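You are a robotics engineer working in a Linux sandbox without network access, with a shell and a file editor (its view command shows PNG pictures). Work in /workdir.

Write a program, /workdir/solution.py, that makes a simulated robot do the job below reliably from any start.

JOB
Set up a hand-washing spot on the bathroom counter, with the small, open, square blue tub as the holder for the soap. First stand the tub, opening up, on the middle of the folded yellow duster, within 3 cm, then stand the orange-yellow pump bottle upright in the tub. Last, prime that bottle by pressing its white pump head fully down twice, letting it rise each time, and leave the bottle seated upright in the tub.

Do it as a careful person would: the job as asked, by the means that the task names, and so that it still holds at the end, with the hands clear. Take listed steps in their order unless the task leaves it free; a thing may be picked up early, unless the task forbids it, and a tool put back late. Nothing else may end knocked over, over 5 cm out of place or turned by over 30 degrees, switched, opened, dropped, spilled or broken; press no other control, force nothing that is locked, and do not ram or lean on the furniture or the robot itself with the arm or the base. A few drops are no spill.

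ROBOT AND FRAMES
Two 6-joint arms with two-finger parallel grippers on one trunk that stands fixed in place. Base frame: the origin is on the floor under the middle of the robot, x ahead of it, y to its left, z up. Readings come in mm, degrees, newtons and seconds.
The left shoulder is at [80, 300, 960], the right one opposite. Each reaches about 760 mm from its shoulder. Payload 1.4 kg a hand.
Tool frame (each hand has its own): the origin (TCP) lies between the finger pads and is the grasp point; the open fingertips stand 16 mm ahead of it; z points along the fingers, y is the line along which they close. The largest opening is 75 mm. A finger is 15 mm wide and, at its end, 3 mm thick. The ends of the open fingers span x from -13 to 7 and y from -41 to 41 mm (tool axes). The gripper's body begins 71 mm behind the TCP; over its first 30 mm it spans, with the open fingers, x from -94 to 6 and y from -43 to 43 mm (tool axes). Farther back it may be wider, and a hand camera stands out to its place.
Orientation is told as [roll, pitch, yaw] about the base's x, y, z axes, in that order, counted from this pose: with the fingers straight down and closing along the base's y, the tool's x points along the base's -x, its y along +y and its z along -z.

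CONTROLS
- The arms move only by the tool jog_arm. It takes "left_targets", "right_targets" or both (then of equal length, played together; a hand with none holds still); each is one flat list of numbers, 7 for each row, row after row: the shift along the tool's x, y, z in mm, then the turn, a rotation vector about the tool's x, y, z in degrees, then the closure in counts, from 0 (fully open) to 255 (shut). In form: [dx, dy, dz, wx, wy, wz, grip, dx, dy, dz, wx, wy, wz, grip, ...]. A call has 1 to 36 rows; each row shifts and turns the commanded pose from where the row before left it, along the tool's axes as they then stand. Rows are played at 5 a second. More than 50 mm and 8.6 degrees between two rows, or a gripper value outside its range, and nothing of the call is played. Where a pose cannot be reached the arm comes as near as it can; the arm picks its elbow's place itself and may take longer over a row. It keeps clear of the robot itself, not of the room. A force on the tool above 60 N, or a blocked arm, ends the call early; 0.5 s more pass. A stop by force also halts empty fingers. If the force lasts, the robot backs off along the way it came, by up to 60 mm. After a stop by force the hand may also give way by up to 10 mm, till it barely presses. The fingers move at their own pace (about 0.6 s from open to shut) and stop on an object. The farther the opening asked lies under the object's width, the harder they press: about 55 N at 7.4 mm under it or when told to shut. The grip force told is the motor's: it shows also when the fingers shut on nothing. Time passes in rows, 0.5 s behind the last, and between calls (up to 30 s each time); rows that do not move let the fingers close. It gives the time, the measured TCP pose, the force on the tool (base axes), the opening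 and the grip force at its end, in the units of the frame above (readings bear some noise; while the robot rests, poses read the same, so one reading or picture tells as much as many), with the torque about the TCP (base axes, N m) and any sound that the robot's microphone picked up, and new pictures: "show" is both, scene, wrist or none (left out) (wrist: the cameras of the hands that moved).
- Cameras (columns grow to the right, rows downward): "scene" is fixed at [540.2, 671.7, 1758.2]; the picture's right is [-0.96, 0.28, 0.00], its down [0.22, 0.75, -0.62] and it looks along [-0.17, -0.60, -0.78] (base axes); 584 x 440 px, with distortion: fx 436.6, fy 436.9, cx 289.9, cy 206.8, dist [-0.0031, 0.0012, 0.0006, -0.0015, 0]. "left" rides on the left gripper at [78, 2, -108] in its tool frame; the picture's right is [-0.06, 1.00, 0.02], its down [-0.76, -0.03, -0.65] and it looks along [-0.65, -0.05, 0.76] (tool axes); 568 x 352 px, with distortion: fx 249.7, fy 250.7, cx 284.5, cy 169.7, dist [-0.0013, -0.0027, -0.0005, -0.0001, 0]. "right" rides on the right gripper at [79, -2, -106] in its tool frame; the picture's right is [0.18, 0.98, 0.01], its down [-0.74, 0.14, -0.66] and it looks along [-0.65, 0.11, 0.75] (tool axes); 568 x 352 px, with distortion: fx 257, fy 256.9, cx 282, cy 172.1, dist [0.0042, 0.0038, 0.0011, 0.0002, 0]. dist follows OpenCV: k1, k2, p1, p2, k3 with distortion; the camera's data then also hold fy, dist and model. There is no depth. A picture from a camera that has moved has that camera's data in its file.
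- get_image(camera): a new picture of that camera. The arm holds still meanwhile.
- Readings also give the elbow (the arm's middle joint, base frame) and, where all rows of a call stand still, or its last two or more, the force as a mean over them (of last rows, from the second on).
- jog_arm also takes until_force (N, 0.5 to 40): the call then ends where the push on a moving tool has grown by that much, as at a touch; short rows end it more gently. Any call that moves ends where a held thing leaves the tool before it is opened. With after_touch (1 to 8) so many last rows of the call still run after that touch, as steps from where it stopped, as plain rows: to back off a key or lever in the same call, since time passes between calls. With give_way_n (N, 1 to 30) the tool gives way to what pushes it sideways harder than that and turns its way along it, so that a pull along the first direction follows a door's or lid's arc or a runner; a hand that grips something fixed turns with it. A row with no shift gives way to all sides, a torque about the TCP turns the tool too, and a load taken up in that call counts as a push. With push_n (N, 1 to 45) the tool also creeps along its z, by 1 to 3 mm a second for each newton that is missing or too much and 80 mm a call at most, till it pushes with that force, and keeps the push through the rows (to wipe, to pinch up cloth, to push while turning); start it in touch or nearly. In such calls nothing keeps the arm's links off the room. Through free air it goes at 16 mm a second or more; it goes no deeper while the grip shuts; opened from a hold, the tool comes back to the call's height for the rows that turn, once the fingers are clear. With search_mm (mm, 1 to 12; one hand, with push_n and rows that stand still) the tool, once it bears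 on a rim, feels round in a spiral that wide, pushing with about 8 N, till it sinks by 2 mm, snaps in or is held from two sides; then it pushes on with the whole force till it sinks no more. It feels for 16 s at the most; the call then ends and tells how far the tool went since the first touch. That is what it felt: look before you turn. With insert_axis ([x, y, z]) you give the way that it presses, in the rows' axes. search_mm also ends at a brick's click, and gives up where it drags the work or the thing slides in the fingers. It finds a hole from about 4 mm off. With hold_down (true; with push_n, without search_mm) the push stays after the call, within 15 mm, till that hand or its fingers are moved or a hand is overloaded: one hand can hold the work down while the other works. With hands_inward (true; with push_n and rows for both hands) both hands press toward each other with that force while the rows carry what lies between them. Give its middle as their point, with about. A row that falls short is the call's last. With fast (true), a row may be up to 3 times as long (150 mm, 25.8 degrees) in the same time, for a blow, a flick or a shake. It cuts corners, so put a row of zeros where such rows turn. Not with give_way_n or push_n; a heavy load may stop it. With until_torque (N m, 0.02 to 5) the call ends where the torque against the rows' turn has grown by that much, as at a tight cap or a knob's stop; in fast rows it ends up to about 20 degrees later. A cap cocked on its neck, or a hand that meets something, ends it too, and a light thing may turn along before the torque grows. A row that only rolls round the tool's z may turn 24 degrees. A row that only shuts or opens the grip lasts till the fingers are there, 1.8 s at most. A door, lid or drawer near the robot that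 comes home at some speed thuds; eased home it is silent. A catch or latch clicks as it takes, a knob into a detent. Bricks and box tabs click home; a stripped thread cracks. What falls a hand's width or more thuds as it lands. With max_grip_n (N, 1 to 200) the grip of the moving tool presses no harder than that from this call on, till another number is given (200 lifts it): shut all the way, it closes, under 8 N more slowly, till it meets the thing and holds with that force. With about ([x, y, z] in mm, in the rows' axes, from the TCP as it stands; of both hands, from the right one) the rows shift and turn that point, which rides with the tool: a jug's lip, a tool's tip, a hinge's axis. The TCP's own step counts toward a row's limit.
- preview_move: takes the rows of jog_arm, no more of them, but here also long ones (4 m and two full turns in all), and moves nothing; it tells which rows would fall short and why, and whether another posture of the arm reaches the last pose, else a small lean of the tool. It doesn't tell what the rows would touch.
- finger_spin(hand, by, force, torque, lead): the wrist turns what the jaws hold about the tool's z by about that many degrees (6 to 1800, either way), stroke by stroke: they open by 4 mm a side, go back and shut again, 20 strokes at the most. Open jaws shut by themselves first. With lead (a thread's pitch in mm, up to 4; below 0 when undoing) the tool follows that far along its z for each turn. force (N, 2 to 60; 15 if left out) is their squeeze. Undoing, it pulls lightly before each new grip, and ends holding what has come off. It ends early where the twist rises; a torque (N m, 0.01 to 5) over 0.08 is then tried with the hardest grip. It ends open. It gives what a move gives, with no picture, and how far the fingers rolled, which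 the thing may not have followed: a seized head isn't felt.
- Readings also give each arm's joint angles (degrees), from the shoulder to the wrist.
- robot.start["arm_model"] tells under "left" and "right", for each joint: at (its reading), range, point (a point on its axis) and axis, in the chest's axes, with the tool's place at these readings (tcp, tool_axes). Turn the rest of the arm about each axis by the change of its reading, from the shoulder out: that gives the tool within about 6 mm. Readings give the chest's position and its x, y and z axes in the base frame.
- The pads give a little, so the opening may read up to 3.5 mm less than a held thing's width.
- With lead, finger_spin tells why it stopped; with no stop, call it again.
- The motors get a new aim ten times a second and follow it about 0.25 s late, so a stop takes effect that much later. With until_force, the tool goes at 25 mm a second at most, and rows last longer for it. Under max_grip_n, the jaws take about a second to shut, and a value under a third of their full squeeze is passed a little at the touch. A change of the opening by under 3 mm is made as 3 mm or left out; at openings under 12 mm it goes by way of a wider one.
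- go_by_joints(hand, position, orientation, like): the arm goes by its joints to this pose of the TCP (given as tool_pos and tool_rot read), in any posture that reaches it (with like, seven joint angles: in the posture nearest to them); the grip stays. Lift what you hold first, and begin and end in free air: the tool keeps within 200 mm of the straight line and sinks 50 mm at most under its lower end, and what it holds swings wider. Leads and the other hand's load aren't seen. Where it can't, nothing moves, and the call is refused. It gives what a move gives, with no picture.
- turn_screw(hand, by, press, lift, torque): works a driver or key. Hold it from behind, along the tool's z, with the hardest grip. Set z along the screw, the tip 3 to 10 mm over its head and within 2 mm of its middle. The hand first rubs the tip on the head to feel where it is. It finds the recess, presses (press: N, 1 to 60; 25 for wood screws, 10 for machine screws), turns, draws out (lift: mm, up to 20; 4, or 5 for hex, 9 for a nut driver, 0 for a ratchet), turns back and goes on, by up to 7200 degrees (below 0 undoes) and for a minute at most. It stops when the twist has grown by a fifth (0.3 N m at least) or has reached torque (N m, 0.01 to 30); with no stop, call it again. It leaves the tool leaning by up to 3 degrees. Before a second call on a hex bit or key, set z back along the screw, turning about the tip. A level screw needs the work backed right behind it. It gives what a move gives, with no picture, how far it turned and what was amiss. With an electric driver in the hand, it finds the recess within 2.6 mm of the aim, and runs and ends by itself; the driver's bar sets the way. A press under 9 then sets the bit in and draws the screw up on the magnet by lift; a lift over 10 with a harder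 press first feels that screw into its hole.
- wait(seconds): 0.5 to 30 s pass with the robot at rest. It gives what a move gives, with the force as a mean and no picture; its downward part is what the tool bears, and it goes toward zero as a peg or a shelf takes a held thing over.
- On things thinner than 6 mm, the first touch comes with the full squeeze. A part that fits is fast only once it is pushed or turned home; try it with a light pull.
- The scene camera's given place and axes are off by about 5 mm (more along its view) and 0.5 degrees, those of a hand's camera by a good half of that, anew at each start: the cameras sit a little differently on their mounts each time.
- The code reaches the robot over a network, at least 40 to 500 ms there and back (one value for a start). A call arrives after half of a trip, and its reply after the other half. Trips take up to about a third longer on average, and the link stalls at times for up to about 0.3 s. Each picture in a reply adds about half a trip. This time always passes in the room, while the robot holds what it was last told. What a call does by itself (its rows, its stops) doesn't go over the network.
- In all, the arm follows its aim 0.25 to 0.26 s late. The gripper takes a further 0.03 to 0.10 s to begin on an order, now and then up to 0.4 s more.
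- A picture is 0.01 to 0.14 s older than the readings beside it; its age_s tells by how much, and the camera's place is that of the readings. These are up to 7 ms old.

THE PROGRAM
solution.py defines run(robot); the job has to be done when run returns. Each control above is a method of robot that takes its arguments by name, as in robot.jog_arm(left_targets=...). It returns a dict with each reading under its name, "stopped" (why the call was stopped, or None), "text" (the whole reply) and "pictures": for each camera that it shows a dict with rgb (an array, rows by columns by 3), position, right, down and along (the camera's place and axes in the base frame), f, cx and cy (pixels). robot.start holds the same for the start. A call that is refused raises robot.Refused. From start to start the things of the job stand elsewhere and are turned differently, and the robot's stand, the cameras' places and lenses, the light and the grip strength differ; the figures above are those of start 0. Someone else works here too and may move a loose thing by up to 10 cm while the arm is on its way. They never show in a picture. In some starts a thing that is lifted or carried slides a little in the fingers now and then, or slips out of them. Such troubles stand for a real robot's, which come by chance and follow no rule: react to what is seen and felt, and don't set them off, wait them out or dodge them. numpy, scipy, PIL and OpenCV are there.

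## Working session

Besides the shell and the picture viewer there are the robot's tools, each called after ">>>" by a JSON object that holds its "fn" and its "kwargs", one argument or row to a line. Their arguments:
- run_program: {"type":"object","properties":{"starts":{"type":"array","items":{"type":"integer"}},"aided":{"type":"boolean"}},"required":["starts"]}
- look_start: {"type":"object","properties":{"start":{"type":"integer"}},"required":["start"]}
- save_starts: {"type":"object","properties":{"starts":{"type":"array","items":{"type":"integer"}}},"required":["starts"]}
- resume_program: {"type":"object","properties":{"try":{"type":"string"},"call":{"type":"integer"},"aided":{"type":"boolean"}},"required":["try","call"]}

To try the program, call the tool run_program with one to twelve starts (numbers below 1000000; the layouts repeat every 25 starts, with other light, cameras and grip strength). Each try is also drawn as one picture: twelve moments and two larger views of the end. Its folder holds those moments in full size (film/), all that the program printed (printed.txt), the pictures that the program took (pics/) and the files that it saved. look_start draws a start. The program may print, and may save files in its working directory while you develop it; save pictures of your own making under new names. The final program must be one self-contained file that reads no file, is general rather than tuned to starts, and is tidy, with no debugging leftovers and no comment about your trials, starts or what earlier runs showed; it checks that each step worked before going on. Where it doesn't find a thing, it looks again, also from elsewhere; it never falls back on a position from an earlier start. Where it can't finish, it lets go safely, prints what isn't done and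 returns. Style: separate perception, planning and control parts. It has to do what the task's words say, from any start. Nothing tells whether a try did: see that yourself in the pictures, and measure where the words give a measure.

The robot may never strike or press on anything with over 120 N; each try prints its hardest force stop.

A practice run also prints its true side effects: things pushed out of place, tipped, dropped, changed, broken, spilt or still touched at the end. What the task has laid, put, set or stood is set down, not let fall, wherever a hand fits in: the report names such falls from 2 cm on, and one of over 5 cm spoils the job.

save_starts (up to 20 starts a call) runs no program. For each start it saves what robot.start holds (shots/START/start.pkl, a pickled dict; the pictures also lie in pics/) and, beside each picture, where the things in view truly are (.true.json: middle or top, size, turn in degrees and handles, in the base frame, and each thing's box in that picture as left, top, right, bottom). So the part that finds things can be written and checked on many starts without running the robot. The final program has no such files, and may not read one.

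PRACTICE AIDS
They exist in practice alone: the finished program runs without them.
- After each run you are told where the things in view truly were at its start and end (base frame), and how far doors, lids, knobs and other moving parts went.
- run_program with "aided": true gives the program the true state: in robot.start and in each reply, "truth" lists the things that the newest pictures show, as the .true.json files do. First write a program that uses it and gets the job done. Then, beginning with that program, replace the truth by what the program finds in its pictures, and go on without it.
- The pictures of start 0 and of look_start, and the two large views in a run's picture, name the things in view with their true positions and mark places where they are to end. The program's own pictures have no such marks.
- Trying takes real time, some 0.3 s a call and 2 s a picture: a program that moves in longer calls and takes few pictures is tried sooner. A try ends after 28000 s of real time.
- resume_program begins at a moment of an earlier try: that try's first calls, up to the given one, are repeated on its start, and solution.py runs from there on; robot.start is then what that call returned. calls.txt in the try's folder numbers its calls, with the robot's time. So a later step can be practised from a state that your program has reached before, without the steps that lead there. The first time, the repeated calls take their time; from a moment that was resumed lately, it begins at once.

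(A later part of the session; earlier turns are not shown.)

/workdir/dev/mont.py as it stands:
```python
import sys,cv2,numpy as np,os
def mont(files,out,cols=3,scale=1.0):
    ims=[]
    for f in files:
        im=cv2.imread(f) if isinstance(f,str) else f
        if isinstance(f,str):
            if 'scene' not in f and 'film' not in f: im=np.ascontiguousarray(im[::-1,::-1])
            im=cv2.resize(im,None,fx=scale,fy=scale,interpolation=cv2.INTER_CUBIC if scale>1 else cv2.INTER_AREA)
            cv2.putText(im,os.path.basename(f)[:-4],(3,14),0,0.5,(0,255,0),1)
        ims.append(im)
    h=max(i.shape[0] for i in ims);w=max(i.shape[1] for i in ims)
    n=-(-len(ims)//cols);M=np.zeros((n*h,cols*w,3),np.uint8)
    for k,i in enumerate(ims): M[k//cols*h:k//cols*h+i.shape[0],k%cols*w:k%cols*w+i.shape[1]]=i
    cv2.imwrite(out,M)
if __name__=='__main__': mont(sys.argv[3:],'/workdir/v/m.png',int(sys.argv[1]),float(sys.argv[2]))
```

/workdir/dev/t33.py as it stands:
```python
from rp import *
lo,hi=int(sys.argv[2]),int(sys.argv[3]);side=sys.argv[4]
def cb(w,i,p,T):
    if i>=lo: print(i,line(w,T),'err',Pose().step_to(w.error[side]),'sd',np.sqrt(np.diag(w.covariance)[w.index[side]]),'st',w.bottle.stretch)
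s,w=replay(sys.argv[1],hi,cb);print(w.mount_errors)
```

```bash
cd /workdir/dev && cat p3_control.py
```

```text
# ======================================================================================
# Control
# ======================================================================================

class Arm:
    """Moves one hand to true poses. The joints are soft, so the commanded pose (aim) is kept
    apart from the pose that is read."""

    MOST_ROWS = 36

    def __init__(self, robot, side, world, planner):
        self.robot, self.side, self.world, self.planner = robot, side, world, planner
        self.model = planner.arms[side]
        self.reply = robot.start
        self.aim = tool_reading(robot.start, side)
        self.opening = WIDE_OPEN
        self.load = 0.0

    @property
    def pose(self):
        return self.world.tool(self.side)

    @property
    def told(self):
        return self.world.told[self.side]

    def reading(self, name):
        return np.array(self.reply[f"{self.side}_{name}"])

    def play(self, aims, **options):
        """Command these poses, one per row."""
        closure = round(255 * (1 - self.opening / WIDE_OPEN))
        for first in range(0, len(aims), self.MOST_ROWS):
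            rows, last = [], self.aim
            for aim in aims[first:first + self.MOST_ROWS]:
                rows += [*Pose().step_to(last.inverse() @ aim).tolist(), closure]
                last = aim
            try:
                self.reply = self.robot.jog_arm(**{self.side + "_targets": rows}, **options)
            except self.robot.Refused as refusal:
                raise Trouble(f"a move was refused: {refusal}") from refusal
            self.aim = last
            self.world.follow(self.reply)
            if self.reply["stopped"] or "out of reach" in self.reply["text"]:
                self.aim = self.told
            if self.reply["stopped"]:
                raise Trouble(self.reply["stopped"].split(";")[0])

    def pushing(self, told, force, point=(0, 0, 0)):
        """The aim at which the arm, standing at the pose told, exerts force at a tool point."""
        joints = self.model.inverse(told) if force.any() else None
        return told if joints is None else self.model.forward(self.model.wound_up(joints, force, point))[0]

    def aim_for(self, pose):
        return self.pushing(pose @ self.world.error[self.side].inverse(), self.load * UP)

    def move(self, vias, speed=130.0):
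        """Go straight from via to via, easing in and out; speed is in mm/s."""
        corners = [self.aim] + [self.aim_for(pose) for pose in vias]
        fine = [pose for a, b in zip(corners, corners[1:]) for pose in between(a, b, speed / 20, 1.5)]
        aims, at = [], -1
        while at < len(fine) - 1:
            at += min(4, len(aims) + 1, (len(fine) - at) // 2)
            aims.append(fine[at])
        self.play(aims)

    def travel(self, goal, speed=130.0, anyway=False):
        opening = max(self.opening, self.world.opening[self.side])
        self.move(self.planner.route(self.side, goal, opening, anyway), speed)

    def nudge(self, step, speed=40.0):
        self.play(between(self.aim, self.aim.stepped(step), speed / 5))

    def settle(self, goal, tolerance=2.0):
        """Work off the lag that friction and load leave; the height may be off by twice the tolerance."""
        for _ in range(5):
            miss = self.pose.step_to(goal)
            if length(miss[:3] * [1, 1, 0.5]) < tolerance and length(miss[3:]) < tolerance:
                return
            if length(self.aim.pos + miss[:3] - self.aim_for(goal).pos) > 40:
                raise Trouble(f"the {self.side} hand is held back")
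            self.nudge(miss)

    def grip(self, opening, **options):
        self.opening = opening
        self.play([self.aim] * 2, **options)
        return float(self.reading("width"))

    def relax(self):
        """Aim at where the hand is, so that it neither bears nor pushes anything."""
        self.load = 0.0
        self.play(between(self.aim, self.told.shifted(-2 * UP), 8, 3))

    def lower_to(self, goal):
        """Sink straight to the goal's height in small steps."""
        for _ in range(8):
            miss = goal.pos - self.pose.pos
            if miss[2] > -1.5:
                return
            self.nudge(np.r_[np.clip(level(miss), -2, 2) - 4 * UP, 0, 0, 0])

    def lower_onto(self, goal):
        """Sink toward goal in small steps until something bears the hand or its load;
        tells how far above the goal that is."""
        self.nudge(self.pose.step_to(goal.shifted(9 * UP)))
        stalls = 0
        for _ in range(12):
            before = self.pose.pos[2]
            drift = np.clip(level(goal.pos - self.pose.pos), -2, 2) * (stalls == 0)
            self.nudge(np.r_[drift - 4 * UP, 0, 0, 0])
            stalls = stalls + 1 if before - self.pose.pos[2] < 1.8 else 0
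            if stalls >= (2 if self.pose.pos[2] < goal.pos[2] + 7 else 5):
                break
        return self.pose.pos[2] - goal.pos[2]


class Job:
    """The steps of the job. Each round looks at the counter and does the first step not yet done."""

    ROUNDS = 14

    def __init__(self, robot):
        self.robot = robot
        self.world = World(robot.start)
        self.planner = Planner(robot.start, self.world)
        self.arms = {side: Arm(robot, side, self.world, self.planner) for side in SIDES}
        self.grasp = self.origin = None
        self.strokes = 0

    # ---- looking

    def look(self, *sides):
        """Update the world from the scene camera and these hands' cameras."""
        pictures = {}
        for camera in ("scene", *sides):
            pictures.update(self.robot.get_image(camera=camera)["pictures"])
        self.world.observe(pictures)

    def park(self, side):
        arm, goal = self.arms[side], self.planner.park_pose(side)
        if length(arm.pose.pos - goal.pos) > 30:
            arm.opening = WIDE_OPEN
            arm.travel(goal, 170, anyway=True)

    def survey(self):
        """Draw both hands clear and find all the things, from other places too if need be."""
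        for side in SIDES:
            self.park(side)
        self.look(*SIDES)
        missing = [thing for thing in self.world.things if not thing.seen_by]
        if len(missing) < len(self.world.things):
            self.world.map_clutter()
        for thing in missing:
            self.world.loosen(thing.name, (40, 40))
        for side in SIDES:
            for pose in self.planner.search_poses(side):
                if missing:
                    self.arms[side].travel(pose, 170, anyway=True)
                    self.look(side)
                    missing = [thing for thing in missing if not thing.seen_by]
            self.park(side)
        if missing:
            raise Trouble(f"the {missing[0].name} is not to be seen")

    def tub_spot(self):
        """The duster's middle, or a little short of it where the arm would be too stretched to pump."""
        return self.planner.drawn_in(self.world.duster.pose(DUSTER_HEIGHT * UP), 485, 16)

    def bottle_spot(self):
        """A little short of the tub's middle, since a soft hand sets things down forward."""
        if not self.tub_in_place():
            raise Trouble("the tub is no longer on the middle of the duster")
        return self.planner.drawn_in(self.world.tub.pose(TUB_FLOOR * UP), 0, 5)

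    def tub_in_place(self, tolerance=28):
        tub, middle = self.world.tub.pose, self.world.duster.pose(DUSTER_HEIGHT * UP)
        return tub.lean() < 10 and length(level(tub.pos - middle)) < tolerance

    def bottle_in_tub(self, lean=10):
        bottle, floor = self.world.bottle.pose, self.world.tub.pose(TUB_FLOOR * UP)
        return bottle.lean() < lean and length(bottle.pos - floor) < 38

    # ---- carrying

    def check_hold(self, grasp):
        low, high = (0.8, 9) if grasp.wall else (40, 68)
        if not low < self.world.opening[grasp.side] < high:
            raise Trouble(f"the {grasp.thing.name} is not in the hand")

    def pick(self, grasp):
        thing, arm = grasp.thing, self.arms[grasp.side]
        self.grasp = grasp
        for stage, leeway in enumerate((25, 12, 8)):
            self.origin = thing.pose.pos
            goal = grasp.approach(grasp.pose())[stage]
            if stage == 0:
                arm.opening = WIDE_OPEN
                arm.travel(goal, 170)
            else:
                if arm.opening != grasp.opening:
                    arm.grip(grasp.opening)
                arm.move([goal], 80)
                arm.settle(goal, 3)
            self.look(arm.side)
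            if stage and arm.side not in thing.seen_by:
                self.world.unsettle(thing)
                self.look(*SIDES)
            seen = arm.side in thing.seen_by if stage else thing.seen_by
            if not seen or length(level(thing.pose.pos - self.origin)) > leeway:
                raise Trouble(f"the {thing.name} is not where it was")
            if stage == 1 and not thing.recognised(self.world.views[arm.side]):
                self.world.forget(thing)
                raise Trouble(f"that is not the {thing.name}")
        arm.settle(grasp.pose())
        arm.grip(0)
        self.check_hold(grasp)
        lift = 75 if self.bottle_in_tub(60) else 35
        self.world.hold(thing, arm.side)
        arm.load = WEIGHTS[thing.name]
        arm.move([arm.pose, arm.pose.shifted(lift * UP)], 80)
        self.look(arm.side)
        self.check_hold(grasp)
        if not grasp.wall and length(level(thing.in_hand.inverse().pos)) > 15:
            raise Trouble(f"the {thing.name} sits badly in the hand")

    def put(self, grasp, spot, azimuth, headroom):
        """Stand the held thing on the place that spot() tells."""
        thing, arm = grasp.thing, self.arms[grasp.side]

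        def goal():
            return self.planner.release_pose(thing.in_hand, spot(), azimuth)

        for _ in range(5):
            if length(level(thing.pose.pos - spot())) > 25:
                arm.travel(goal().shifted((headroom + 8) * UP))
            else:
                arm.settle(goal().shifted(headroom * UP))
            self.look(*SIDES)
            self.check_hold(grasp)
            if length(level(thing.pose.pos - spot())) < 4 and thing.pose.lean() < 3:
                break
        if length(level(thing.pose.pos - spot())) > 10:
            raise Trouble(f"the {thing.name} does not come over its place")
        if arm.lower_onto(goal()) > 16:
            raise Trouble(f"the {thing.name} is caught above its place")
        self.leave(grasp, spot()[2] - self.world.counter)

    def leave(self, grasp, height):
        """Let go of a thing that stands this high above the counter, and draw the hand back."""
        arm = self.arms[grasp.side]
        arm.relax()
        self.world.rest(grasp.thing, max(0, height - DUSTER_GIVE), 3)
        if self.bottle_in_tub() and self.tub_in_place():
            self.world.rest(self.world.tub, DUSTER_HEIGHT - 2 * DUSTER_GIVE, 1)
        arm.grip(grasp.opening)
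        arm.move(grasp.approach(arm.pose)[1::-1], 80)
        self.grasp = None
        self.look(arm.side)

    def put_at(self, grasp, place, azimuth):
        height = place[2] - self.world.counter
        self.put(grasp, lambda: level(place) + (self.world.counter + height) * UP, azimuth, 20)

    def bring(self, thing, spot, headroom):
        """Carry the thing to the spot, or to where the other hand can take it on."""
        grasp, relay, azimuth = self.planner.transfer(thing, spot())
        self.strokes = 0
        self.pick(grasp)
        if relay is None:
            self.put(grasp, spot, azimuth, headroom)
        else:
            self.put_at(grasp, relay, azimuth)

    def empty_tub(self):
        """Stand the bottle on the counter, so that the tub can be moved."""
        bottle = self.world.bottle
        options = [option for side in SIDES for option in self.planner.grasps(bottle, side)]
        if not options:
            raise Trouble("no hand reaches the bottle in the tub")
        _, grasp = min(options, key=lambda option: option[0])
        place, azimuth = self.planner.refuge(grasp, bottle.pose.pos)
        self.pick(grasp)
        self.put_at(grasp, place, azimuth)

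    def recover(self):
        """After a failed carry, set down what is still held, open the hand and draw it back."""
        grasp = self.grasp
        if grasp is None:
            return
        thing, arm = grasp.thing, self.arms[grasp.side]
        if thing.holder:
            arm.grip(0)
            try:
                self.check_hold(grasp)
            except Trouble:
                arm.load = 0.0
                self.world.rest(thing, 0, 40)
        if thing.holder:
            arm.move([arm.pose.shifted(15 * UP)], 60)
            self.look(*SIDES)
            self.put_at(grasp, *self.planner.refuge(grasp, self.origin))
            return
        if arm.opening == 0:
            arm.grip(grasp.opening)
        self.grasp = None
        if self.planner.clearance(arm.side, [arm.pose], arm.opening).min() < 25:
            arm.move(grasp.approach(arm.pose)[1::-1], 80)

    # ---- priming

    def heel_on_bottle(self, side):
        """How far the heel of the hand is beside and above the risen pump head, by the hand's camera."""
        world = self.world
        for _ in range(3):
            world.strain(side)
            world.observe(self.robot.get_image(camera=side)["pictures"], world.bottle)
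            if world.bottle.seen_by:
                break
        x, y, z = world.bottle.nominal(np.zeros(9), world.tool(side)(HEEL[side]))
        return np.hypot(x, y), z - PUMP_TOP

    def touch_pump(self, side, tilt):
        """Rest the heel of the hand on the middle of the pump head."""
        arm, bottle = self.arms[side], self.world.bottle
        for attempt in range(12):
            beside, above = self.heel_on_bottle(side)
            goal = self.planner.press_pose(side, tilt)
            if beside > 25 or (attempt and not bottle.seen_by):
                raise Trouble("the bottle is not under the hand")
            if bottle.seen_by and above < 4 and beside < 3 + attempt / 3:
                return
            if bottle.seen_by and above < 22 and beside < 2 + attempt / 4:
                arm.lower_to(goal)
            else:
                arm.settle(goal.shifted(13 * UP) if beside < 5 else self.planner.press_approach(side, tilt)[-1])
        raise Trouble("the hand does not come onto the pump head")

    def stroke(self, side, tilt):
        """Press the pump ever harder until it is seen to give no further, then let it rise."""
        world, arm, heel = self.world, self.arms[side], HEEL[side]
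        self.touch_pump(side, tilt)
        touch, unbent, depths = arm.told, world.error[side], [0, 0]
        full = False
        try:
            for force in PRESS_FORCES:
                sunk = touch.shifted((arm.told(heel) - touch(heel)) * UP)
                arm.play(between(arm.aim, arm.model.pressing(sunk, force, heel), 8, 3))
                beside, above = self.heel_on_bottle(side)
                if beside > 11:
                    break
                if world.bottle.seen_by:
                    depths.append(-above)
                at_rest = depths[-1] > PUMP_STROKE - 4 and depths[-1] - depths[-3] < 1.5
                full = at_rest or max(depths) > PUMP_STROKE - 1
                if at_rest:
                    break
        finally:
            self.strokes += full
            world.error[side] = unbent
            arm.play(between(arm.aim, touch, 12, 3))
            arm.settle(self.planner.press_pose(side, tilt).shifted(15 * UP))
        if not full:
            raise Trouble("the pump did not go fully down")
        if self.heel_on_bottle(side)[1] < 4:
            raise Trouble("the hand did not come off the pump")

    def prime(self):
        side, tilt = self.planner.presser()
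        arm, bottle = self.arms[side], self.world.bottle
        stood = bottle.pose.pos
        arm.opening = WIDE_OPEN
        arm.travel(self.planner.press_approach(side, tilt)[0])
        self.look(*SIDES)
        if not bottle.seen_by or length(bottle.pose.pos - stood) > 15:
            raise Trouble("the bottle is not where it was")
        self.heel_on_bottle(side)
        try:
            arm.move(self.planner.press_approach(side, tilt), 80)
            while self.strokes < 2:
                self.stroke(side, tilt)
        finally:
            arm.move(self.planner.press_approach(side, tilt)[::-1], 80)

    # ---- the whole job

    def steps_left(self):
        """The steps that are not done, as far as the newest pictures tell."""
        found = all(thing.found and not thing.holder for thing in self.world.things)
        bottle = found and self.bottle_in_tub()
        done = {"stand the tub on the duster": found and self.tub_in_place(27 if bottle else 23),
                "stand the bottle in the tub": bottle,
                "press the pump twice": self.strokes >= 2}
        return list(itertools.dropwhile(done.get, done))

    def place_tub(self):
        if self.bottle_in_tub(60):
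            self.empty_tub()
        else:
            self.bring(self.world.tub, self.tub_spot, 20)

    def place_bottle(self):
        self.bring(self.world.bottle, self.bottle_spot, TUB_HEIGHT + 11)

    def let_go(self):
        """Lower what is still held onto whatever is below it, and open the hand."""
        for thing in self.world.things:
            if thing.holder:
                arm = self.arms[thing.holder]
                arm.lower_onto(arm.pose.shifted((self.world.counter + DUSTER_HEIGHT - thing.pose.pos[2]) * UP))
                self.leave(self.grasp, thing.pose.pos[2] - self.world.counter)

    def give_up(self):
        for action in (self.recover, self.let_go, self.survey):
            with contextlib.suppress(Trouble):
                action()
        print("Not done:", "; ".join(self.steps_left()) or "a last check of the result")

    def do(self):
        self.world.observe({"scene": self.robot.start["pictures"]["scene"]})
        for side, arm in self.arms.items():
            with contextlib.suppress(Trouble):
                arm.move([arm.pose.shifted(100 * UP), self.planner.park_pose(side)])
        steps = (self.place_tub, self.place_bottle, self.prime)
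        for _ in range(self.ROUNDS):
            try:
                self.recover()
                self.survey()
                if not self.steps_left():
                    print("Done.")
                    return
                steps[-len(self.steps_left())]()
            except Trouble as trouble:
                print(f"Trying again: {trouble}")
        self.give_up()


def run(robot):
    Job(robot).do()
```

```bash
cd /workdir/dev && cat tail.py; cat build.sh; cat /workdir/runs/023_start80/printed.txt; grep -n "" /workdir/runs/023_start80/notes.txt | cut -c1-200 | sed -n 1,70p
```

```text
# ---- development hooks
import pickle, time, traceback
np.set_printoptions(precision=1, suppress=True, linewidth=250)
_N={'tub':'detergent cup','bottle':'hand wash pump bottle','duster':'folded duster'}
_LOG=[];_T={};_OUT=[]
def note(*a): _OUT.append(f'[{len(_LOG)}] '+' '.join(str(x) for x in a))
_S={'arm_model': {'left': {'at': [-0.26, 26.62, 0.0, 93.15, 60.33, 90.44, -0.31], 'range': [[-148.0, 173.0], [-88.0, 118.0], [0.0, 0.0], [2.0, 175.0], [-88.0, 88.0], [2.0, 178.0], [-118.0, 118.0]], 'point': [[60.0, 300.0, -40.9], [80.0, 300.1, 0.0], [80.0, 300.1, 0.0], [198.3, 300.6, 236.0], [440.8, 301.7, 166.4], [480.1, 301.9, 92.4], [440.5, 302.0, 57.1]], 'axis': [[0.0, 0.0, -1.0], [-0.0045, 1.0, 0.0], [0.0, 0.0, 0.0], [-0.0045, 1.0, 0.0], [-0.0045, 1.0, 0.0], [1.0, 0.0045, -0.0019], [0.0019, -0.0076, 1.0]], 'slides': [False, False, False, False, False, False, False], 'tcp': [396.3, 303.0, -73.8], 'tool_axes': [[-1.0, 0.001, 0.0019], [0.001, 1.0, 0.0076], [-0.0019, 0.0076, -1.0]]}, 'right': {'at': [0.32, 7.93, 0.0, 118.38, 53.61, 90.32, -0.32], 'range': [[-148.0, 173.0], [-88.0, 118.0], [0.0, 0.0], [2.0, 175.0], [-88.0, 88.0], [2.0, 178.0], [-118.0, 118.0]], 'point': [[60.0, -300.0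, -40.9], [80.0, -299.9, 0.0], [80.0, -299.9, 0.0], [116.4, -299.7, 261.5], [349.4, -298.4, 164.7], [389.0, -298.2, 90.8], [349.5, -298.6, 55.4]], 'axis': [[0.0, 0.0, 1.0], [-0.0055, 1.0, 0.0], [0.0, 0.0, 0.0], [-0.0055, 1.0, 0.0], [-0.0055, 1.0, 0.0], [-1.0, -0.0055, -0.0013], [0.0014, -0.0056, -1.0]], 'slides': [False, False, False, False, False, False, False], 'tcp': [305.7, -299.8, -75.6], 'tool_axes': [[-0.9999, -0.011, -0.0013], [-0.011, 0.9999, -0.0056], [0.0014, -0.0056, -1.0]]}}, 'chest position': [0.1, -0.1, 960.0], 'chest axes': [[1.0, 0.0, 0.0], [0.0, 1.0, 0.0], [0.0, 0.0, 1.0]]}
class _Rec:
    def __init__(s,r):
        s.r=r;s.start=dict(r.start);s.Refused=r.Refused
        if len(s.start.get('pictures') or {})<3: s.start['pictures']={c:r.get_image(camera=c)['pictures'][c] for c in('scene','left','right')}
        if 'arm_model' not in s.start: s.start.update(_S)
    def __getattr__(s,n):
        def f(**k):
            r=getattr(s.r,n)(**k);_LOG.append((n,k,r));_T.update({x['name']:x for x in r.get('truth') or []})
            for key in r:
                if 'sound' in key or 'hear' in key or 'reach' in key: note('!!',key,r[key])
            if r.get('stopped'): note('!! stopped',r['stopped'])
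            return r
        return f
def _hook(cls,name,after=None,before=None):
    if not hasattr(cls,name): return
    o=getattr(cls,name)
    def f(s,*a,**k):
        if before: before(s,*a,**k)
        try: r=o(s,*a,**k)
        except Trouble as e:
            if not hasattr(e,'n'): e.n=1;note('TROUBLE in',name,e)
            raise
        if after: after(s,r,*a,**k)
        return r
    setattr(cls,name,f)
def _obs(w,r,p,wanted=None):
    if wanted: return
    o=f'  see z{w.counter:.0f}'
    for t in w.things:
        c=t.pose(t.points[:,2].max()/2*UP if t.name!='bottle' else 68*UP);o+=f" | {t.name[0]} {''.join(sorted(c[0] for c in t.seen_by)):3} {c.round().astype(int)} l{t.pose.lean():.1f}"
        if _N[t.name] in _T: x=_T[_N[t.name]];o+=f" e{(c-x['centre']).round().astype(int)} L{x.get('tilt','')}"
    note(o)
def _arm(n): return lambda a,r,*x,**k: note(' ',n,a.side[0],a.pose.pos,'lag',a.world.told[a.side].pos-a.aim.pos,'f',a.reading('wrist_force'),'w',a.reading('width'),'' if r is None else np.round(r,1),'t',a.reply['time_s'])
_EV=[];_D=[0]
def _ev(name):
    o=getattr(World,name)
    def f(s,*a,**k):
        if _D[0]==0 and name!='__init__': _EV.append((len(_LOG),name,[x.name if isinstance(x,Thing) else x for x in a],dict(_T)))
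        _D[0]+=1
        try: return o(s,*a,**k)
        finally: _D[0]-=1
    setattr(World,name,f)
for _n in('__init__','observe','follow','hold','rest','loosen','strain','unsettle','forget','map_clutter','lose'):
    if hasattr(World,_n): _ev(_n)
_hook(World,'observe',_obs)
_hook(Planner,'presser',lambda p,r:note('presser',r))
_hook(World,'loosen',lambda w,r,n,sp:note('  loosen',n) if _LOG and sp[0] in(60,10,10.5) else 0)
for _n in('move','settle','grip','lower_onto'): _hook(Arm,_n,_arm(_n))
_hook(Planner,'route',lambda p,r,*a,**k:note('  route',[x.pos.round().tolist() for x in r]) if len(r)>1 else 0)
_hook(Planner,'transfer',lambda p,r,*a:note('transfer',r[0].thing.name,r[0].side,round(r[0].azimuth),r[0].tilt,r[0].wall,r[1],round(r[2])))
for _n in('pick','put','park','prime','stroke','recover','search'): _hook(Job,_n,before=(lambda n:lambda *a,**k:note(n))(_n))
_hook(Job,'heel_on_bottle',lambda j,r,side:note('  heel',j.world.bottle.nominal(np.zeros(9),j.world.tool(side)(HEEL[side])),'f',j.arms[side].reading('wrist_force'),'told',j.arms[side].told(HEEL[side]),'' if j.world.bottle.seen_by else 'UNSEEN','now',_T.get('hand wash pump bottle pump',{}).get('now'),'L',_T.get('hand wash pump bottle',{}).get('tilt'),_T.get('hand wash pump bottle pump',{}).get('handles')))
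_hook(Job,'touch_pump',lambda j,r,*a:note('  touched'))
_P=[];_print=print
def print(*a): note('PRINT',*a);_P.append(' '.join(map(str,a)).replace('Trying again: ',''))
_run=run
def run(robot):
    t=time.process_time()
    robot=_Rec(robot)
    try: _run(robot)
    except Exception: note(traceback.format_exc());print('CRASH',traceback.format_exc()[-300:])
    finally:
        _print(' / '.join(f'{k[:300]} x{len(list(g))}' for k,g in itertools.groupby(_P)))
        note('cpu',time.process_time()-t)
        open('notes.txt','w').write('\n'.join(_OUT)+'\n');pickle.dump((robot.start,_LOG,_EV),open('log.pkl','wb'))
cd /workdir/dev; cat p0_head.py p1_perception.py p2_planning.py p3_control.py "$@" > ../solution.py
that is not the bottle x1 / Done. x1
1:[0]   see z871 | d s   [453 268 881] l0.0 | t s   [ 485 -196  899] l0.0 | b s   [523  12 939] l0.0
2:[1]   move l [ 244.3  394.9 1033.2] lag [-0.2 -1.  -1.9] f [ 1.  -3.6 -3.7] w 74.9  t 3.6
3:[2]   move r [ 244.2 -399.7 1032.8] lag [-0.7  0.3 -2.3] f [ 0.4  2.8 -1. ] w 74.9  t 7.0
4:[2] recover
5:[2] park
6:[2] park
7:[5]   see z877 | d lrs [448 277 887] l0.0 e[10  4 -1] L | t lrs [ 480 -182  905] l0.0 e[ 7  0 -1] L0 | b lrs [514  26 945] l0.0 e[ 7  4 -1] L0
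8:[5] park
9:[5] park
10:[5] transfer tub right 46 25 -1 [ 475.  -120.   877.2] 23
11:[5] pick
12:[6]   move r [ 459.1 -262.5  989. ] lag [-2.7  0.1  0.4] f [-8.1 -0.3 -4.4] w 74.9  t 11.3
13:[8]   see z877 | d rs  [447 277 886] l0.0 e[ 9  4 -2] L | t rs  [ 479 -182  904] l0.0 e[ 6  0 -2] L0 | b s   [513  26 945] l0.1 e[ 6  4 -1] L0
14:[9]   grip r [ 458.  -267.9  988.7] lag [-2.9 -0.1  0.5] f [-4.9 -0.3 -2.2] w 34.3 34.3 t 12.9
15:[10]   move r [ 497.1 -221.9  963. ] lag [-4.3 -1.4  1.8] f [-5.8 -1.8 -1.5] w 34.3  t 14.9
16:[11]   settle r [ 503.3 -220.6  961.9] lag [-2.4 -1.5  2.5] f [-1.1 -1.1 -0.2] w 34.3  t 15.6
17:[13]   see z877 | d rs  [447 277 887] l0.1 e[ 9  4 -1] L | t rs  [ 478 -182  905] l0.0 e[ 5  0 -1] L0 | b rs  [514  26 945] l0.1 e[ 7  4 -1] L0
18:[14]   move r [ 511.2 -213.3  919.4] lag [ 1.7 -1.2  5.9] f [2.3 0.2 2.5] w 34.3  t 17.8
19:[15]   settle r [ 508.6 -212.2  911.1] lag [ 0.7 -1.3  3.6] f [ 2.3 -1.   2.2] w 34.3  t 18.6
20:[17]   see z878 | d s   [446 276 888] l0.1 e[8 3 0] L | t rs  [ 478 -182  906] l0.0 e[5 0 0] L0 | b rs  [513  26 946] l0.1 e[6 4 0] L0
21:[19]   settle r [ 509.2 -212.6  913.1] lag [-2.4 -2.1 -2.9] f [-2.7 -0.2 -1.3] w 34.3  t 20.6
22:[20]   grip r [ 509.  -212.   913.9] lag [-2.6 -1.5 -2.1] f [-3.9 -1.2  0. ] w 2.4 2.4 t 21.8
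23:[21]   move r [ 508.2 -212.4  941.2] lag [-1.7 -0.7 -9.6] f [-0.6 -0.8 -2.7] w 2.1  t 23.6
24:[23]   see z878 | d s   [446 276 888] l0.1 e[8 3 0] L | t rs  [ 476 -179  933] l0.3 e[4 0 0] L0 | b rs  [513  26 946] l0.1 e[6 4 0] L0
25:[23] put
26:[24]   move r [ 493.5 -163.1  937.5] lag [-2.1 -2.3 -6.3] f [ 0.4 -0.9 -0.9] w 2.1  t 25.9
27:[27]   see z879 | d ls  [443 278 889] l0.1 e[5 5 1] L | t lrs [ 474 -116  929] l0.7 e[4 5 1] L1 | b lrs [509  28 947] l0.1 e[2 6 1] L0
28:[29]   settle r [ 495.9 -162.2  933. ] lag [-1.5 -0.3 -6.5] f [8.7 4.6 1.4] w 2.1  t 28.1
29:[32]   see z879 | d ls  [442 278 889] l0.1 e[4 5 1] L | t lrs [ 475 -120  922] l0.2 e[4 5 1] L1 | b lrs [508  28 947] l0.1 e[1 6 1] L0
30:[38]   lower_onto r [ 495.8 -160.6  916.6] lag [-0.6  0.9  5. ] f [7.  1.9 6. ] w 2.1 0.5 t 33.4
31:[40]   grip r [ 495.4 -159.9  916.6] lag [-0.4  0.7  2. ] f [ 2.6 -0.1  2.2] w 34.3 34.3 t 35.4
32:[41]   move r [ 432.9 -187.4  990.2] lag [ 2.1  0.9 -0.9] f [4.1 1.2 1.4] w 34.3  t 38.0
33:[43]   see z879 | d s   [442 278 889] l0.1 e[4 5 1] L | t rs  [ 476 -120  907] l0.0 e[4 5 1] L0 | b rs  [508  28 947] l0.1 e[1 6 1] L0
34:[43] recover
35:[43] park
36:[43] park
37:[44]   move r [ 243.3 -400.7 1032.6] lag [-1.6 -0.7 -2.5] f [-0.4  2.3 -3.1] w 74.9  t 41.3
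38:[47]   see z880 | d lrs [442 278 890] l0.1 e[4 5 2] L | t lrs [ 476 -120  908] l0.0 e[4 5 2] L0 | b lrs [508  28 947] l0.2 e[1 6 1] L0
39:[47] park
40:[47] park
41:[47] transfer tub left -67 43 -1 None -3
42:[47] pick
43:[47]   route [[325.0, 159.0, 1045.0], [406.0, -73.0, 991.0]]
44:[48]   move l [405.1 -68.9 994.1] lag [-0.5  4.6  2.9] f [-4.8  5.6 -1.1] w 74.9  t 46.7
45:[50]   see z880 | d s   [437 277 890] l0.1 e[-1  4  2] L | t l   [ 472 -121  908] l0.1 e[0 4 2] L0 | b ls  [504  27 948] l0.1 e[-3  5  2] L0
46:[51]   grip l [406.5 -51.1 980.1] lag [-0.2  3.9  4. ] f [-3.6  4.4 -1.5] w 34.6 34.6 t 48.4
47:[52]   move l [ 423.7 -125.2  967.8] lag [-0.3  2.8  3. ] f [-1.9  3.3 -1.1] w 34.6  t 50.6
48:[53]   settle l [ 423.9 -127.9  965.5] lag [-0.2  2.8  3.6] f [-0.6  1.1  0.3] w 34.6  t 51.4
49:[55]   see z881 | d s   [437 277 891] l0.1 e[-1  4  3] L | t ls  [ 471 -121  909] l0.1 e[-1  4  3] L0 | b s   [504  27 948] l0.1 e[-3  5  2] L0
50:[56]   move l [ 430.7 -137.1  927.5] lag [ 2.2  2.6 10.2] f [0.5 0.6 1.8] w 34.6  t 53.5
51:[57]   settle l [ 427.8 -140.5  913.1] lag [1.6 1.6 5.6] f [-7.1  9.6 -2.2] w 34.6  t 54.5
52:[59]   see z881 | d s   [436 277 891] l0.1 e[-2  4  3] L | t ls  [ 471 -121  909] l0.0 e[-1  4  3] L0 | b s   [504  27 948] l0.1 e[-3  5  2] L0
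53:[61]   settle l [ 427.8 -139.8  917.7] lag [ 1.   0.9 -7.9] f [ 6.3 -7.7  1. ] w 34.6  t 56.6
54:[62]   grip l [ 427.5 -139.3  917.2] lag [ 0.7  1.4 -8.4] f [ 4.5 -4.5  1.4] w 2.1 2.1 t 57.8
55:[63]   move l [ 426.3 -137.6  941.8] lag [ -2.1   3.1 -14.5] f [-1.7  2.5 -2.8] w 2.1  t 59.6
56:[65]   see z881 | d s   [436 277 891] l0.1 e[-2  4  3] L | t ls  [ 470 -119  934] l0.7 e[-2  5  4] L1 | b s   [504  27 948] l0.1 e[-3  5  2] L0
57:[65] put
58:[65]   route [[336.0, -138.0, 972.0], [344.0, 230.0, 993.0], [434.0, 230.0, 963.0]]
59:[66]   move l [429.9 231.5 960.5] lag [-5.6  2.3 -5.7] f [-6.   1.4 -4.3] w 2.1  t 66.0
60:[69]   see z882 | d lrs [435 275 891] l0.0 e[-3  2  3] L | t lrs [443 277 956] l0.9 e[-5  5  3] L1 | b lrs [503  25 949] l0.1 e[-4  3  3] L0
61:[72]   settle l [431.5 227.1 955.9] lag [-1.7 -0.1 -7.4] f [ 1.9 -0.9 -2.1] w 2.1  t 69.1
62:[75]   see z882 | d lrs [434 275 892] l0.0 e[-4  2  4] L | t lrs [433 276 947] l0.1 e[-5  4  4] L0 | b lrs [503  24 950] l0.1 e[-4  2  4] L0
63:[83]   lower_onto l [436.3 226.  935.1] lag [ 2.9 -0.4  8.8] f [0.3 0.2 5.9] w 2.1 -3.2 t 76.3
64:[85]   grip l [437.  226.7 935.4] lag [0.7 0.8 2.3] f [1.2 0.  1.6] w 34.3 34.3 t 78.3
65:[86]   move l [ 369.4  230.7 1012.3] lag [ 3.5 -0.5  3.3] f [2.7 0.  1.2] w 34.3  t 80.9
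66:[88]   see z883 | d ls  [434 275 892] l0.0 e[-5  2  4] L | t ls  [438 275 927] l1.6 e[-4  3  4] L2 | b l   [503  24 950] l0.1 e[-4  2  4] L0
67:[88] recover
68:[88] park
69:[88]   route [[307.0, 314.0, 1054.0], [244.0, 396.0, 1035.0]]
70:[89]   move l [ 243.   394.6 1034.9] lag [-1.5 -1.3 -0.2] f [ 1.  -1.7 -0.6] w 74.9  t 83.9
```

```bash
cd /workdir/dev && grep -n "" /workdir/runs/023_start80/notes.txt | cut -c1-200 | sed -n 71,115p; cat rp.py | head -60
```

```text
71:[89] park
72:[92]   see z883 | d lrs [435 276 893] l0.0 e[-4  3  5] L | t lrs [439 275 929] l2.1 e[-3  3  6] L2 | b lrs [503  24 951] l0.1 e[-4  2  5] L0
73:[92] park
74:[92] park
75:[92] transfer bottle left -32 69 0 None -14
76:[92] pick
77:[92]   route [[325.0, 236.0, 1090.0], [406.0, 85.0, 994.0]]
78:[93]   move l [405.5  86.9 997.4] lag [-0.   1.8  3.2] f [-0.6  1.5  2. ] w 74.9  t 88.4
79:[95]   see z884 | d s   [434 275 894] l0.0 e[-5  2  6] L | t s   [437 276 930] l2.0 e[-5  4  7] L2 | b ls  [502  24 952] l0.1 e[-5  2  6] L0
80:[96]   move l [446.6  60.9 976.4] lag [-2.9  3.8 -2.3] f [-2.8  2.2 -0.4] w 74.9  t 90.8
81:[97]   settle l [450.1  56.7 979.4] lag [-2.3  3.5 -1.2] f [-3.3  2.7  0. ] w 74.9  t 91.6
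82:[99]   see z885 | d s   [434 275 895] l0.0 e[-5  2  7] L | t s   [437 276 930] l2.0 e[-5  4  7] L2 | b l   [502  24 952] l0.1 e[-5  2  6] L0
83:[99]   loosen bottle
84:[99] TROUBLE in pick that is not the bottle
85:[99] PRINT Trying again: that is not the bottle
86:[99] recover
87:[99] park
88:[99]   route [[449.0, 57.0, 1009.0], [244.0, 396.0, 1065.0], [244.0, 396.0, 1035.0]]
89:[100]   move l [ 244.9  397.5 1037.2] lag [0.4 1.6 2.1] f [-0.5  2.9  3.3] w 74.9  t 96.0
90:[100] park
91:[103]   see z887 | d lrs [434 275 896] l0.0 e[-5  2  8] L | t lrs [436 276 932] l2.0 e[-6  4  9] L2 | b lrs [501  24 955] l0.0 e[-6  2  9] L0
92:[103] park
93:[103] park
94:[103] transfer bottle left -32 69 0 None -14
95:[103] pick
96:[103]   route [[326.0, 235.0, 1088.0], [404.0, 85.0, 998.0]]
97:[104]   move l [ 402.9   87.6 1000.5] lag [-0.7  2.4  2.5] f [0.5 1.2 2.2] w 74.9  t 100.5
98:[106]   see z889 | d s   [432 275 898] l0.0 e[-7  2 10] L | t s   [434 276 934] l2.0 e[-8  4 11] L2 | b ls  [499  24 957] l0.0 e[-8  2 11] L0
99:[107]   move l [445.8  60.5 981.8] lag [-1.   3.2 -1.5] f [-0.4  0.5  0.1] w 74.9  t 102.9
100:[108]   settle l [446.9  57.8 981.8] lag [-0.8  3.9 -2.7] f [-1.1  2.1 -0.4] w 74.9  t 103.7
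101:[110]   see z889 | d s   [432 275 899] l0.0 e[-7  2 11] L | t s   [434 276 935] l2.0 e[-8  4 12] L2 | b l   [499  24 957] l0.0 e[-8  2 11] L0
102:[111]   move l [498.6  26.4 977.6] lag [-0.7  2.2  2.1] f [-3.7  2.6 -0.1] w 74.9  t 106.0
103:[111]   settle l [498.6  26.4 977.6] lag [-0.7  2.2  2.1] f [-3.7  2.6 -0.1] w 74.9  t 106.0
104:[113]   see z889 | d s   [432 275 899] l0.0 e[-7  2 11] L | t s   [434 276 935] l2.0 e[-8  4 12] L2 | b l   [499  24 957] l0.0 e[-8  2 11] L0
105:[115]   settle l [499.7  22.7 977.5] lag [1.4 0.7 7.2] f [ 0.7 -0.3  2.8] w 74.9  t 108.0
106:[116]   grip l [500.   23.1 977.6] lag [1.8 1.1 7.3] f [0.4 1.3 2.7] w 57.7 57.7 t 109.2
107:[117]   move l [ 501.9   23.7 1006.8] lag [ -5.5   5.3 -37. ] f [-0.5  1.4 -7.5] w 57.7  t 111.4
108:[119]   see z890 | d s   [432 275 899] l0.0 e[-7  2 11] L | t s   [434 276 935] l1.9 e[-8  4 12] L2 | b l   [499  24 986] l1.5 e[-5  2 12] L3
109:[119] put
110:[119]   route [[502.0, 24.0, 1037.0], [432.0, 276.0, 1105.0], [432.0, 276.0, 1075.0]]
111:[120]   move l [ 435.   276.9 1079. ] lag [ -4.6   1.2 -22.2] f [ 2.9 -1.2  0.7] w 57.7  t 115.7
112:[123]   see z889 | d rs  [432 275 899] l0.0 e[-7  2 11] L | t rs  [434 276 935] l2.0 e[-8  4 12] L2 | b lr  [ 432  278 1062] l0.8 e[-7  9 11] L2
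113:[130]   lower_onto l [435.6 275.4 999. ] lag [-4.5  0.1 -7.8] f [-1.2  1.5  1.8] w 57.7 -1.0 t 123.5
114:[132]   grip l [434.9 275.4 997. ] lag [-0.7  0.  -0.1] f [-1.3  0.8 -2. ] w 74.9 74.9 t 125.6
115:[133]   move l [ 323.9  301.4 1022.8] lag [ 1.9 -0.1  5.1] f [ 2.4 -1.3  0.8] w 74.9  t 128.4
import pickle,sys,time
exec(''.join(open('/workdir/dev/'+f).read() for f in('p0_head.py','p1_perception.py','p2_planning.py')))
from mont import mont
np.set_printoptions(precision=1,suppress=True,linewidth=220)
N={'tub':'detergent cup','bottle':'hand wash pump bottle','duster':'folded duster'}
def centre(t): return t.pose(t.points[:,2].max()/2*UP if t.name!='bottle' else 68*UP)
def replay(run,until=1e9,cb=None):
    s,L,EV=pickle.load(open(f'/workdir/runs/{run}/log.pkl','rb'))
    o=World.true_up_mount
    if len(s.get('pictures') or {})<3:
        s['pictures']={c:EV[0][2][0]['scene'] for c in SIDES};World.true_up_mount=lambda *a:0
    w=World(s);World.true_up_mount=o
    for i,n,a,T in EV:
        if i>until: break
        getattr(w,n)(*[getattr(w,x) if isinstance(x,str) and x in N and n!='loosen' else x for x in a]);w.T=T
        if n=='observe' and cb: cb(w,i,a[0],T)
    return s,w
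def line(w,T):
    o=f'z{w.counter:.0f}'
    for t in w.things:
        o+=f" | {t.name[0]} {''.join(sorted(c[0] for c in t.seen_by)):3} l{t.pose.lean():.0f} "+(f"e{(centre(t)-T[N[t.name]]['centre']).round().astype(int)}" if N[t.name] in T else str(centre(t).round()))
    return o
def draw(w,cam,tag='',col=None):
    v=w.views[cam];im=np.ascontiguousarray(v.rgb[...,::-1]).astype('uint8')
    if col: im=np.uint8(255*np.dstack([v.colour['tub'],v.colour['duster'],v.colour['bottle']]));im[v.robot>0.4]=90
    for t,c in zip(w.things,((0,160,0),(0,0,255),(255,0,255))):
        for p in t.outline(v,np.zeros(9))[1]: cv2.circle(im,tuple(np.int32(p.round())),1 if cam in t.seen_by else 0,c,-1)
    if cam!='scene': im=np.ascontiguousarray(im[::-1,::-1])
    cv2.putText(im,f'{tag} {cam}',(3,14),0,0.5,(0,255,0),1);return im
if __name__=='__main__':
    ims=[]
    for spec in sys.argv[1:]:
        run,cs=spec.split(':');want={}
        for c in cs.split(','):
            k=int(''.join(x for x in c if x.isdigit()));want[k]=''.join(x for x in c if not x.isdigit())
        def cb(w,i,p,T):
            if i in want:
                print(run,i,line(w,T))
                for cam in p:
                    if cam[0] in want[i]: ims.append(draw(w,cam,f'{run} {i}'))
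                    if cam[0].upper() in want[i]: ims.append(draw(w,cam,f'{run} {i}',1))
        replay(run,max(want),cb)
    if ims: mont(ims,'/workdir/v/m.png',min(3,len(ims)))
```

```bash
cd /workdir/dev && python rp.py 023_start80:99lL,110lL
```

```text
023_start80 99 z885 | d s   l0 e[-5  2  7] | t s   l2 e[-5  4  7] | b l   l0 e[-5  2  6]
023_start80 110 z889 | d s   l0 e[-7  2 11] | t s   l2 e[-8  4 12] | b l   l0 e[-8  2 11]
```

View /workdir/v/m.png

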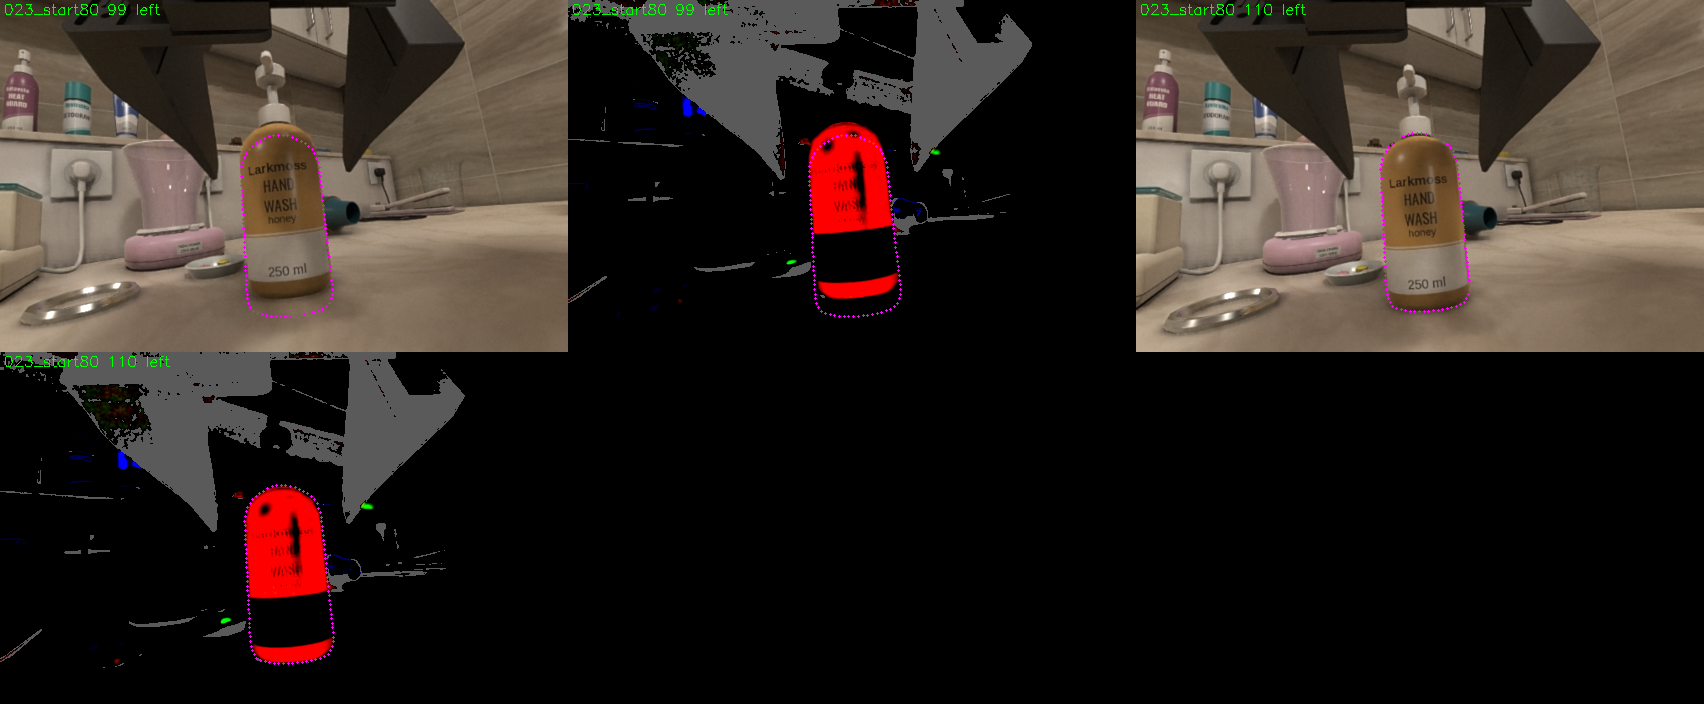

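```bash
cd /workdir/dev && cat dbg.py; python dbg.py 023_start80 99 left bottle; python dbg.py 023_start80 95 left bottle; python t33.py 023_start80 88 112 left; python rp.py 023_start80:92ls,95lLs,106l
```

```text
# python dbg.py run call cam thing : print the fits
import rp,sys
from rp import *
run,call,cam,thing=sys.argv[1],int(sys.argv[2]),sys.argv[3],sys.argv[4]
s,L,EV=pickle.load(open(f'/workdir/runs/{run}/log.pkl','rb'))
s,w=replay(run,call-1)
oi=Sighting.__init__;ims=[]
def init(self,view,th,hidden,prior,step,reaches):
    oi(self,view,th,hidden,prior,step,reaches)
    if th.name==thing and view is w.views.get(cam):
        print(reaches,'from',step[:6],'to',self.step,'m',self.matches,'sh',round(self.share,2),'lk',round(th.likeness(view,self.step),2))
        im=np.ascontiguousarray(view.rgb[...,::-1]).astype('uint8');im[hidden>0.4]//=2
        for p in th.outline(view,self.step)[1]: cv2.circle(im,tuple(np.int32(p.round())),0,(255,0,255),-1)
        for p in getattr(self,'edges',[]): cv2.circle(im,tuple(np.int32(p.round())),0,(0,255,0),-1)
        ims.append(im[::-1,::-1] if cam!='scene' else im)
Sighting.__init__=init
for i,n,a,T in EV:
    if i==call: getattr(w,n)(*[getattr(w,x) if isinstance(x,str) and x in N and n!='loosen' else x for x in a])
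if ims: mont([cv2.resize(np.ascontiguousarray(i),None,fx=1.5,fy=1.5) for i in ims[:2]],'/workdir/v/m.png',2)
(30, 20, 12, 8, 5, 3, 3) from [0. 0. 0. 0. 0. 0.] to [-0.1 -1.4  6.3 -0.8  0.5 -0.   0.5  0.2 -0.5] m 32 sh 0.54 lk 0.32
(5, 3, 3) from [0. 0. 0. 0. 0. 0.] to [ 0.5 -1.7  1.  -0.9  0.  -0.   0.   0.  -0.1] m 31 sh 0.63 lk 0.27
(30, 20, 12, 8, 5, 3, 3) from [14.8  4.6 -0.5 -0.  -0.  -0. ] to [-12.4   6.    3.9  -1.    0.5  -0.    0.4   1.7  -9.1] m 36 sh 0.61 lk 0.3
(30, 20, 12, 8, 5, 3, 3) from [0. 0. 0. 0. 0. 0.] to [ -2.4 -11.3   7.5  -1.4   0.2  -0.5  -0.1   0.1  -0.2] m 28 sh 0.56 lk 0.27
(5, 3, 3) from [0. 0. 0. 0. 0. 0.] to [-3.9 -4.6  3.1  0.3 -0.4 -0.3  0.2 -0.   0. ] m 3 sh 0.06 lk 0.33
(30, 20, 12, 8, 5, 3, 3) from [-3.5 -7.  17.9 -0.7 -0.8 -0.5] to [ -0.3 -14.2  21.4  -3.5  -0.6  -0.4   0.    0.1  -0.5] m 67 sh 0.85 lk 0.37
88 z883 | d ls  l0 e[-5  2  4] | t ls  l2 e[-4  3  4] | b l   l0 e[-4  2  4] err [ 7.8  8.   0.   2.2  3.1 -0.4] sd [4.6 4.  5.1 0.5 0.5 0.3] st [ 0.5 -1.1  9.7]
92 z883 | d lrs l0 e[-4  3  5] | t lrs l2 e[-3  3  6] | b lrs l0 e[-4  2  5] err [-2.1  1.7 -7.4  3.6 -0.7 -2.6] sd [4.8 4.5 6.2 0.5 0.6 0.4] st [ 0.6 -1.1  9.7]
95 z884 | d s   l0 e[-5  2  6] | t s   l2 e[-5  4  7] | b ls  l0 e[-5  2  6] err [ 4.4  8.  -8.5  2.7 -0.2 -1.7] sd [5.8 4.9 6.2 1.4 1.5 1.1] st [ 0.6 -1.1  9.7]
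99 z885 | d s   l0 e[-5  2  7] | t s   l2 e[-5  4  7] | b l   l0 e[-5  2  6] err [ 4.8  8.  -9.2  2.5  0.2 -1.2] sd [5.4 4.3 5.3 1.4 1.5 0.9] st [ 0.5 -1.1  9.7]
103 z887 | d lrs l0 e[-5  2  8] | t lrs l2 e[-6  4  9] | b lrs l0 e[-6  2  9] err [-2.4 -2.3 -5.   3.3 -1.4 -2.4] sd [4.7 4.5 6.  0.6 0.7 0.4] st [ 0.5 -1.3  9.6]
106 z889 | d s   l0 e[-7  2 10] | t s   l2 e[-8  4 11] | b ls  l0 e[-8  2 11] err [11.1  4.8 -6.8  2.3 -0.2 -1.5] sd [5.9 4.9 6.3 1.4 1.5 1. ] st [ 0.5 -0.4  8.9]
110 z889 | d s   l0 e[-7  2 11] | t s   l2 e[-8  4 12] | b l   l0 e[-8  2 11] err [10.5  6.1 -8.6  2.3  0.4 -0.8] sd [4.8 4.3 5.  1.4 1.3 0.8] st [ 0.5 -0.4  8.8]
{'left': [array([-0.2, -1.8,  5.4]), array([-0.3, -1.8,  5.2]), array([-0.2, -1.8,  5.2]), array([-0.2, -1.8,  5.2]), array([-0.1, -1.3,  5.3])], 'right': [array([1.8, 1. , 3.8]), array([1.4, 1.3, 4.5]), array([1.6, 0.9, 4.2]), array([1.2, 1. , 3.9]), array([1.4, 1. , 3.7])]}
023_start80 92 z883 | d lrs l0 e[-4  3  5] | t lrs l2 e[-3  3  6] | b lrs l0 e[-4  2  5]
023_start80 95 z884 | d s   l0 e[-5  2  6] | t s   l2 e[-5  4  7] | b ls  l0 e[-5  2  6]
023_start80 106 z889 | d s   l0 e[-7  2 10] | t s   l2 e[-8  4 11] | b ls  l0 e[-8  2 11]
```

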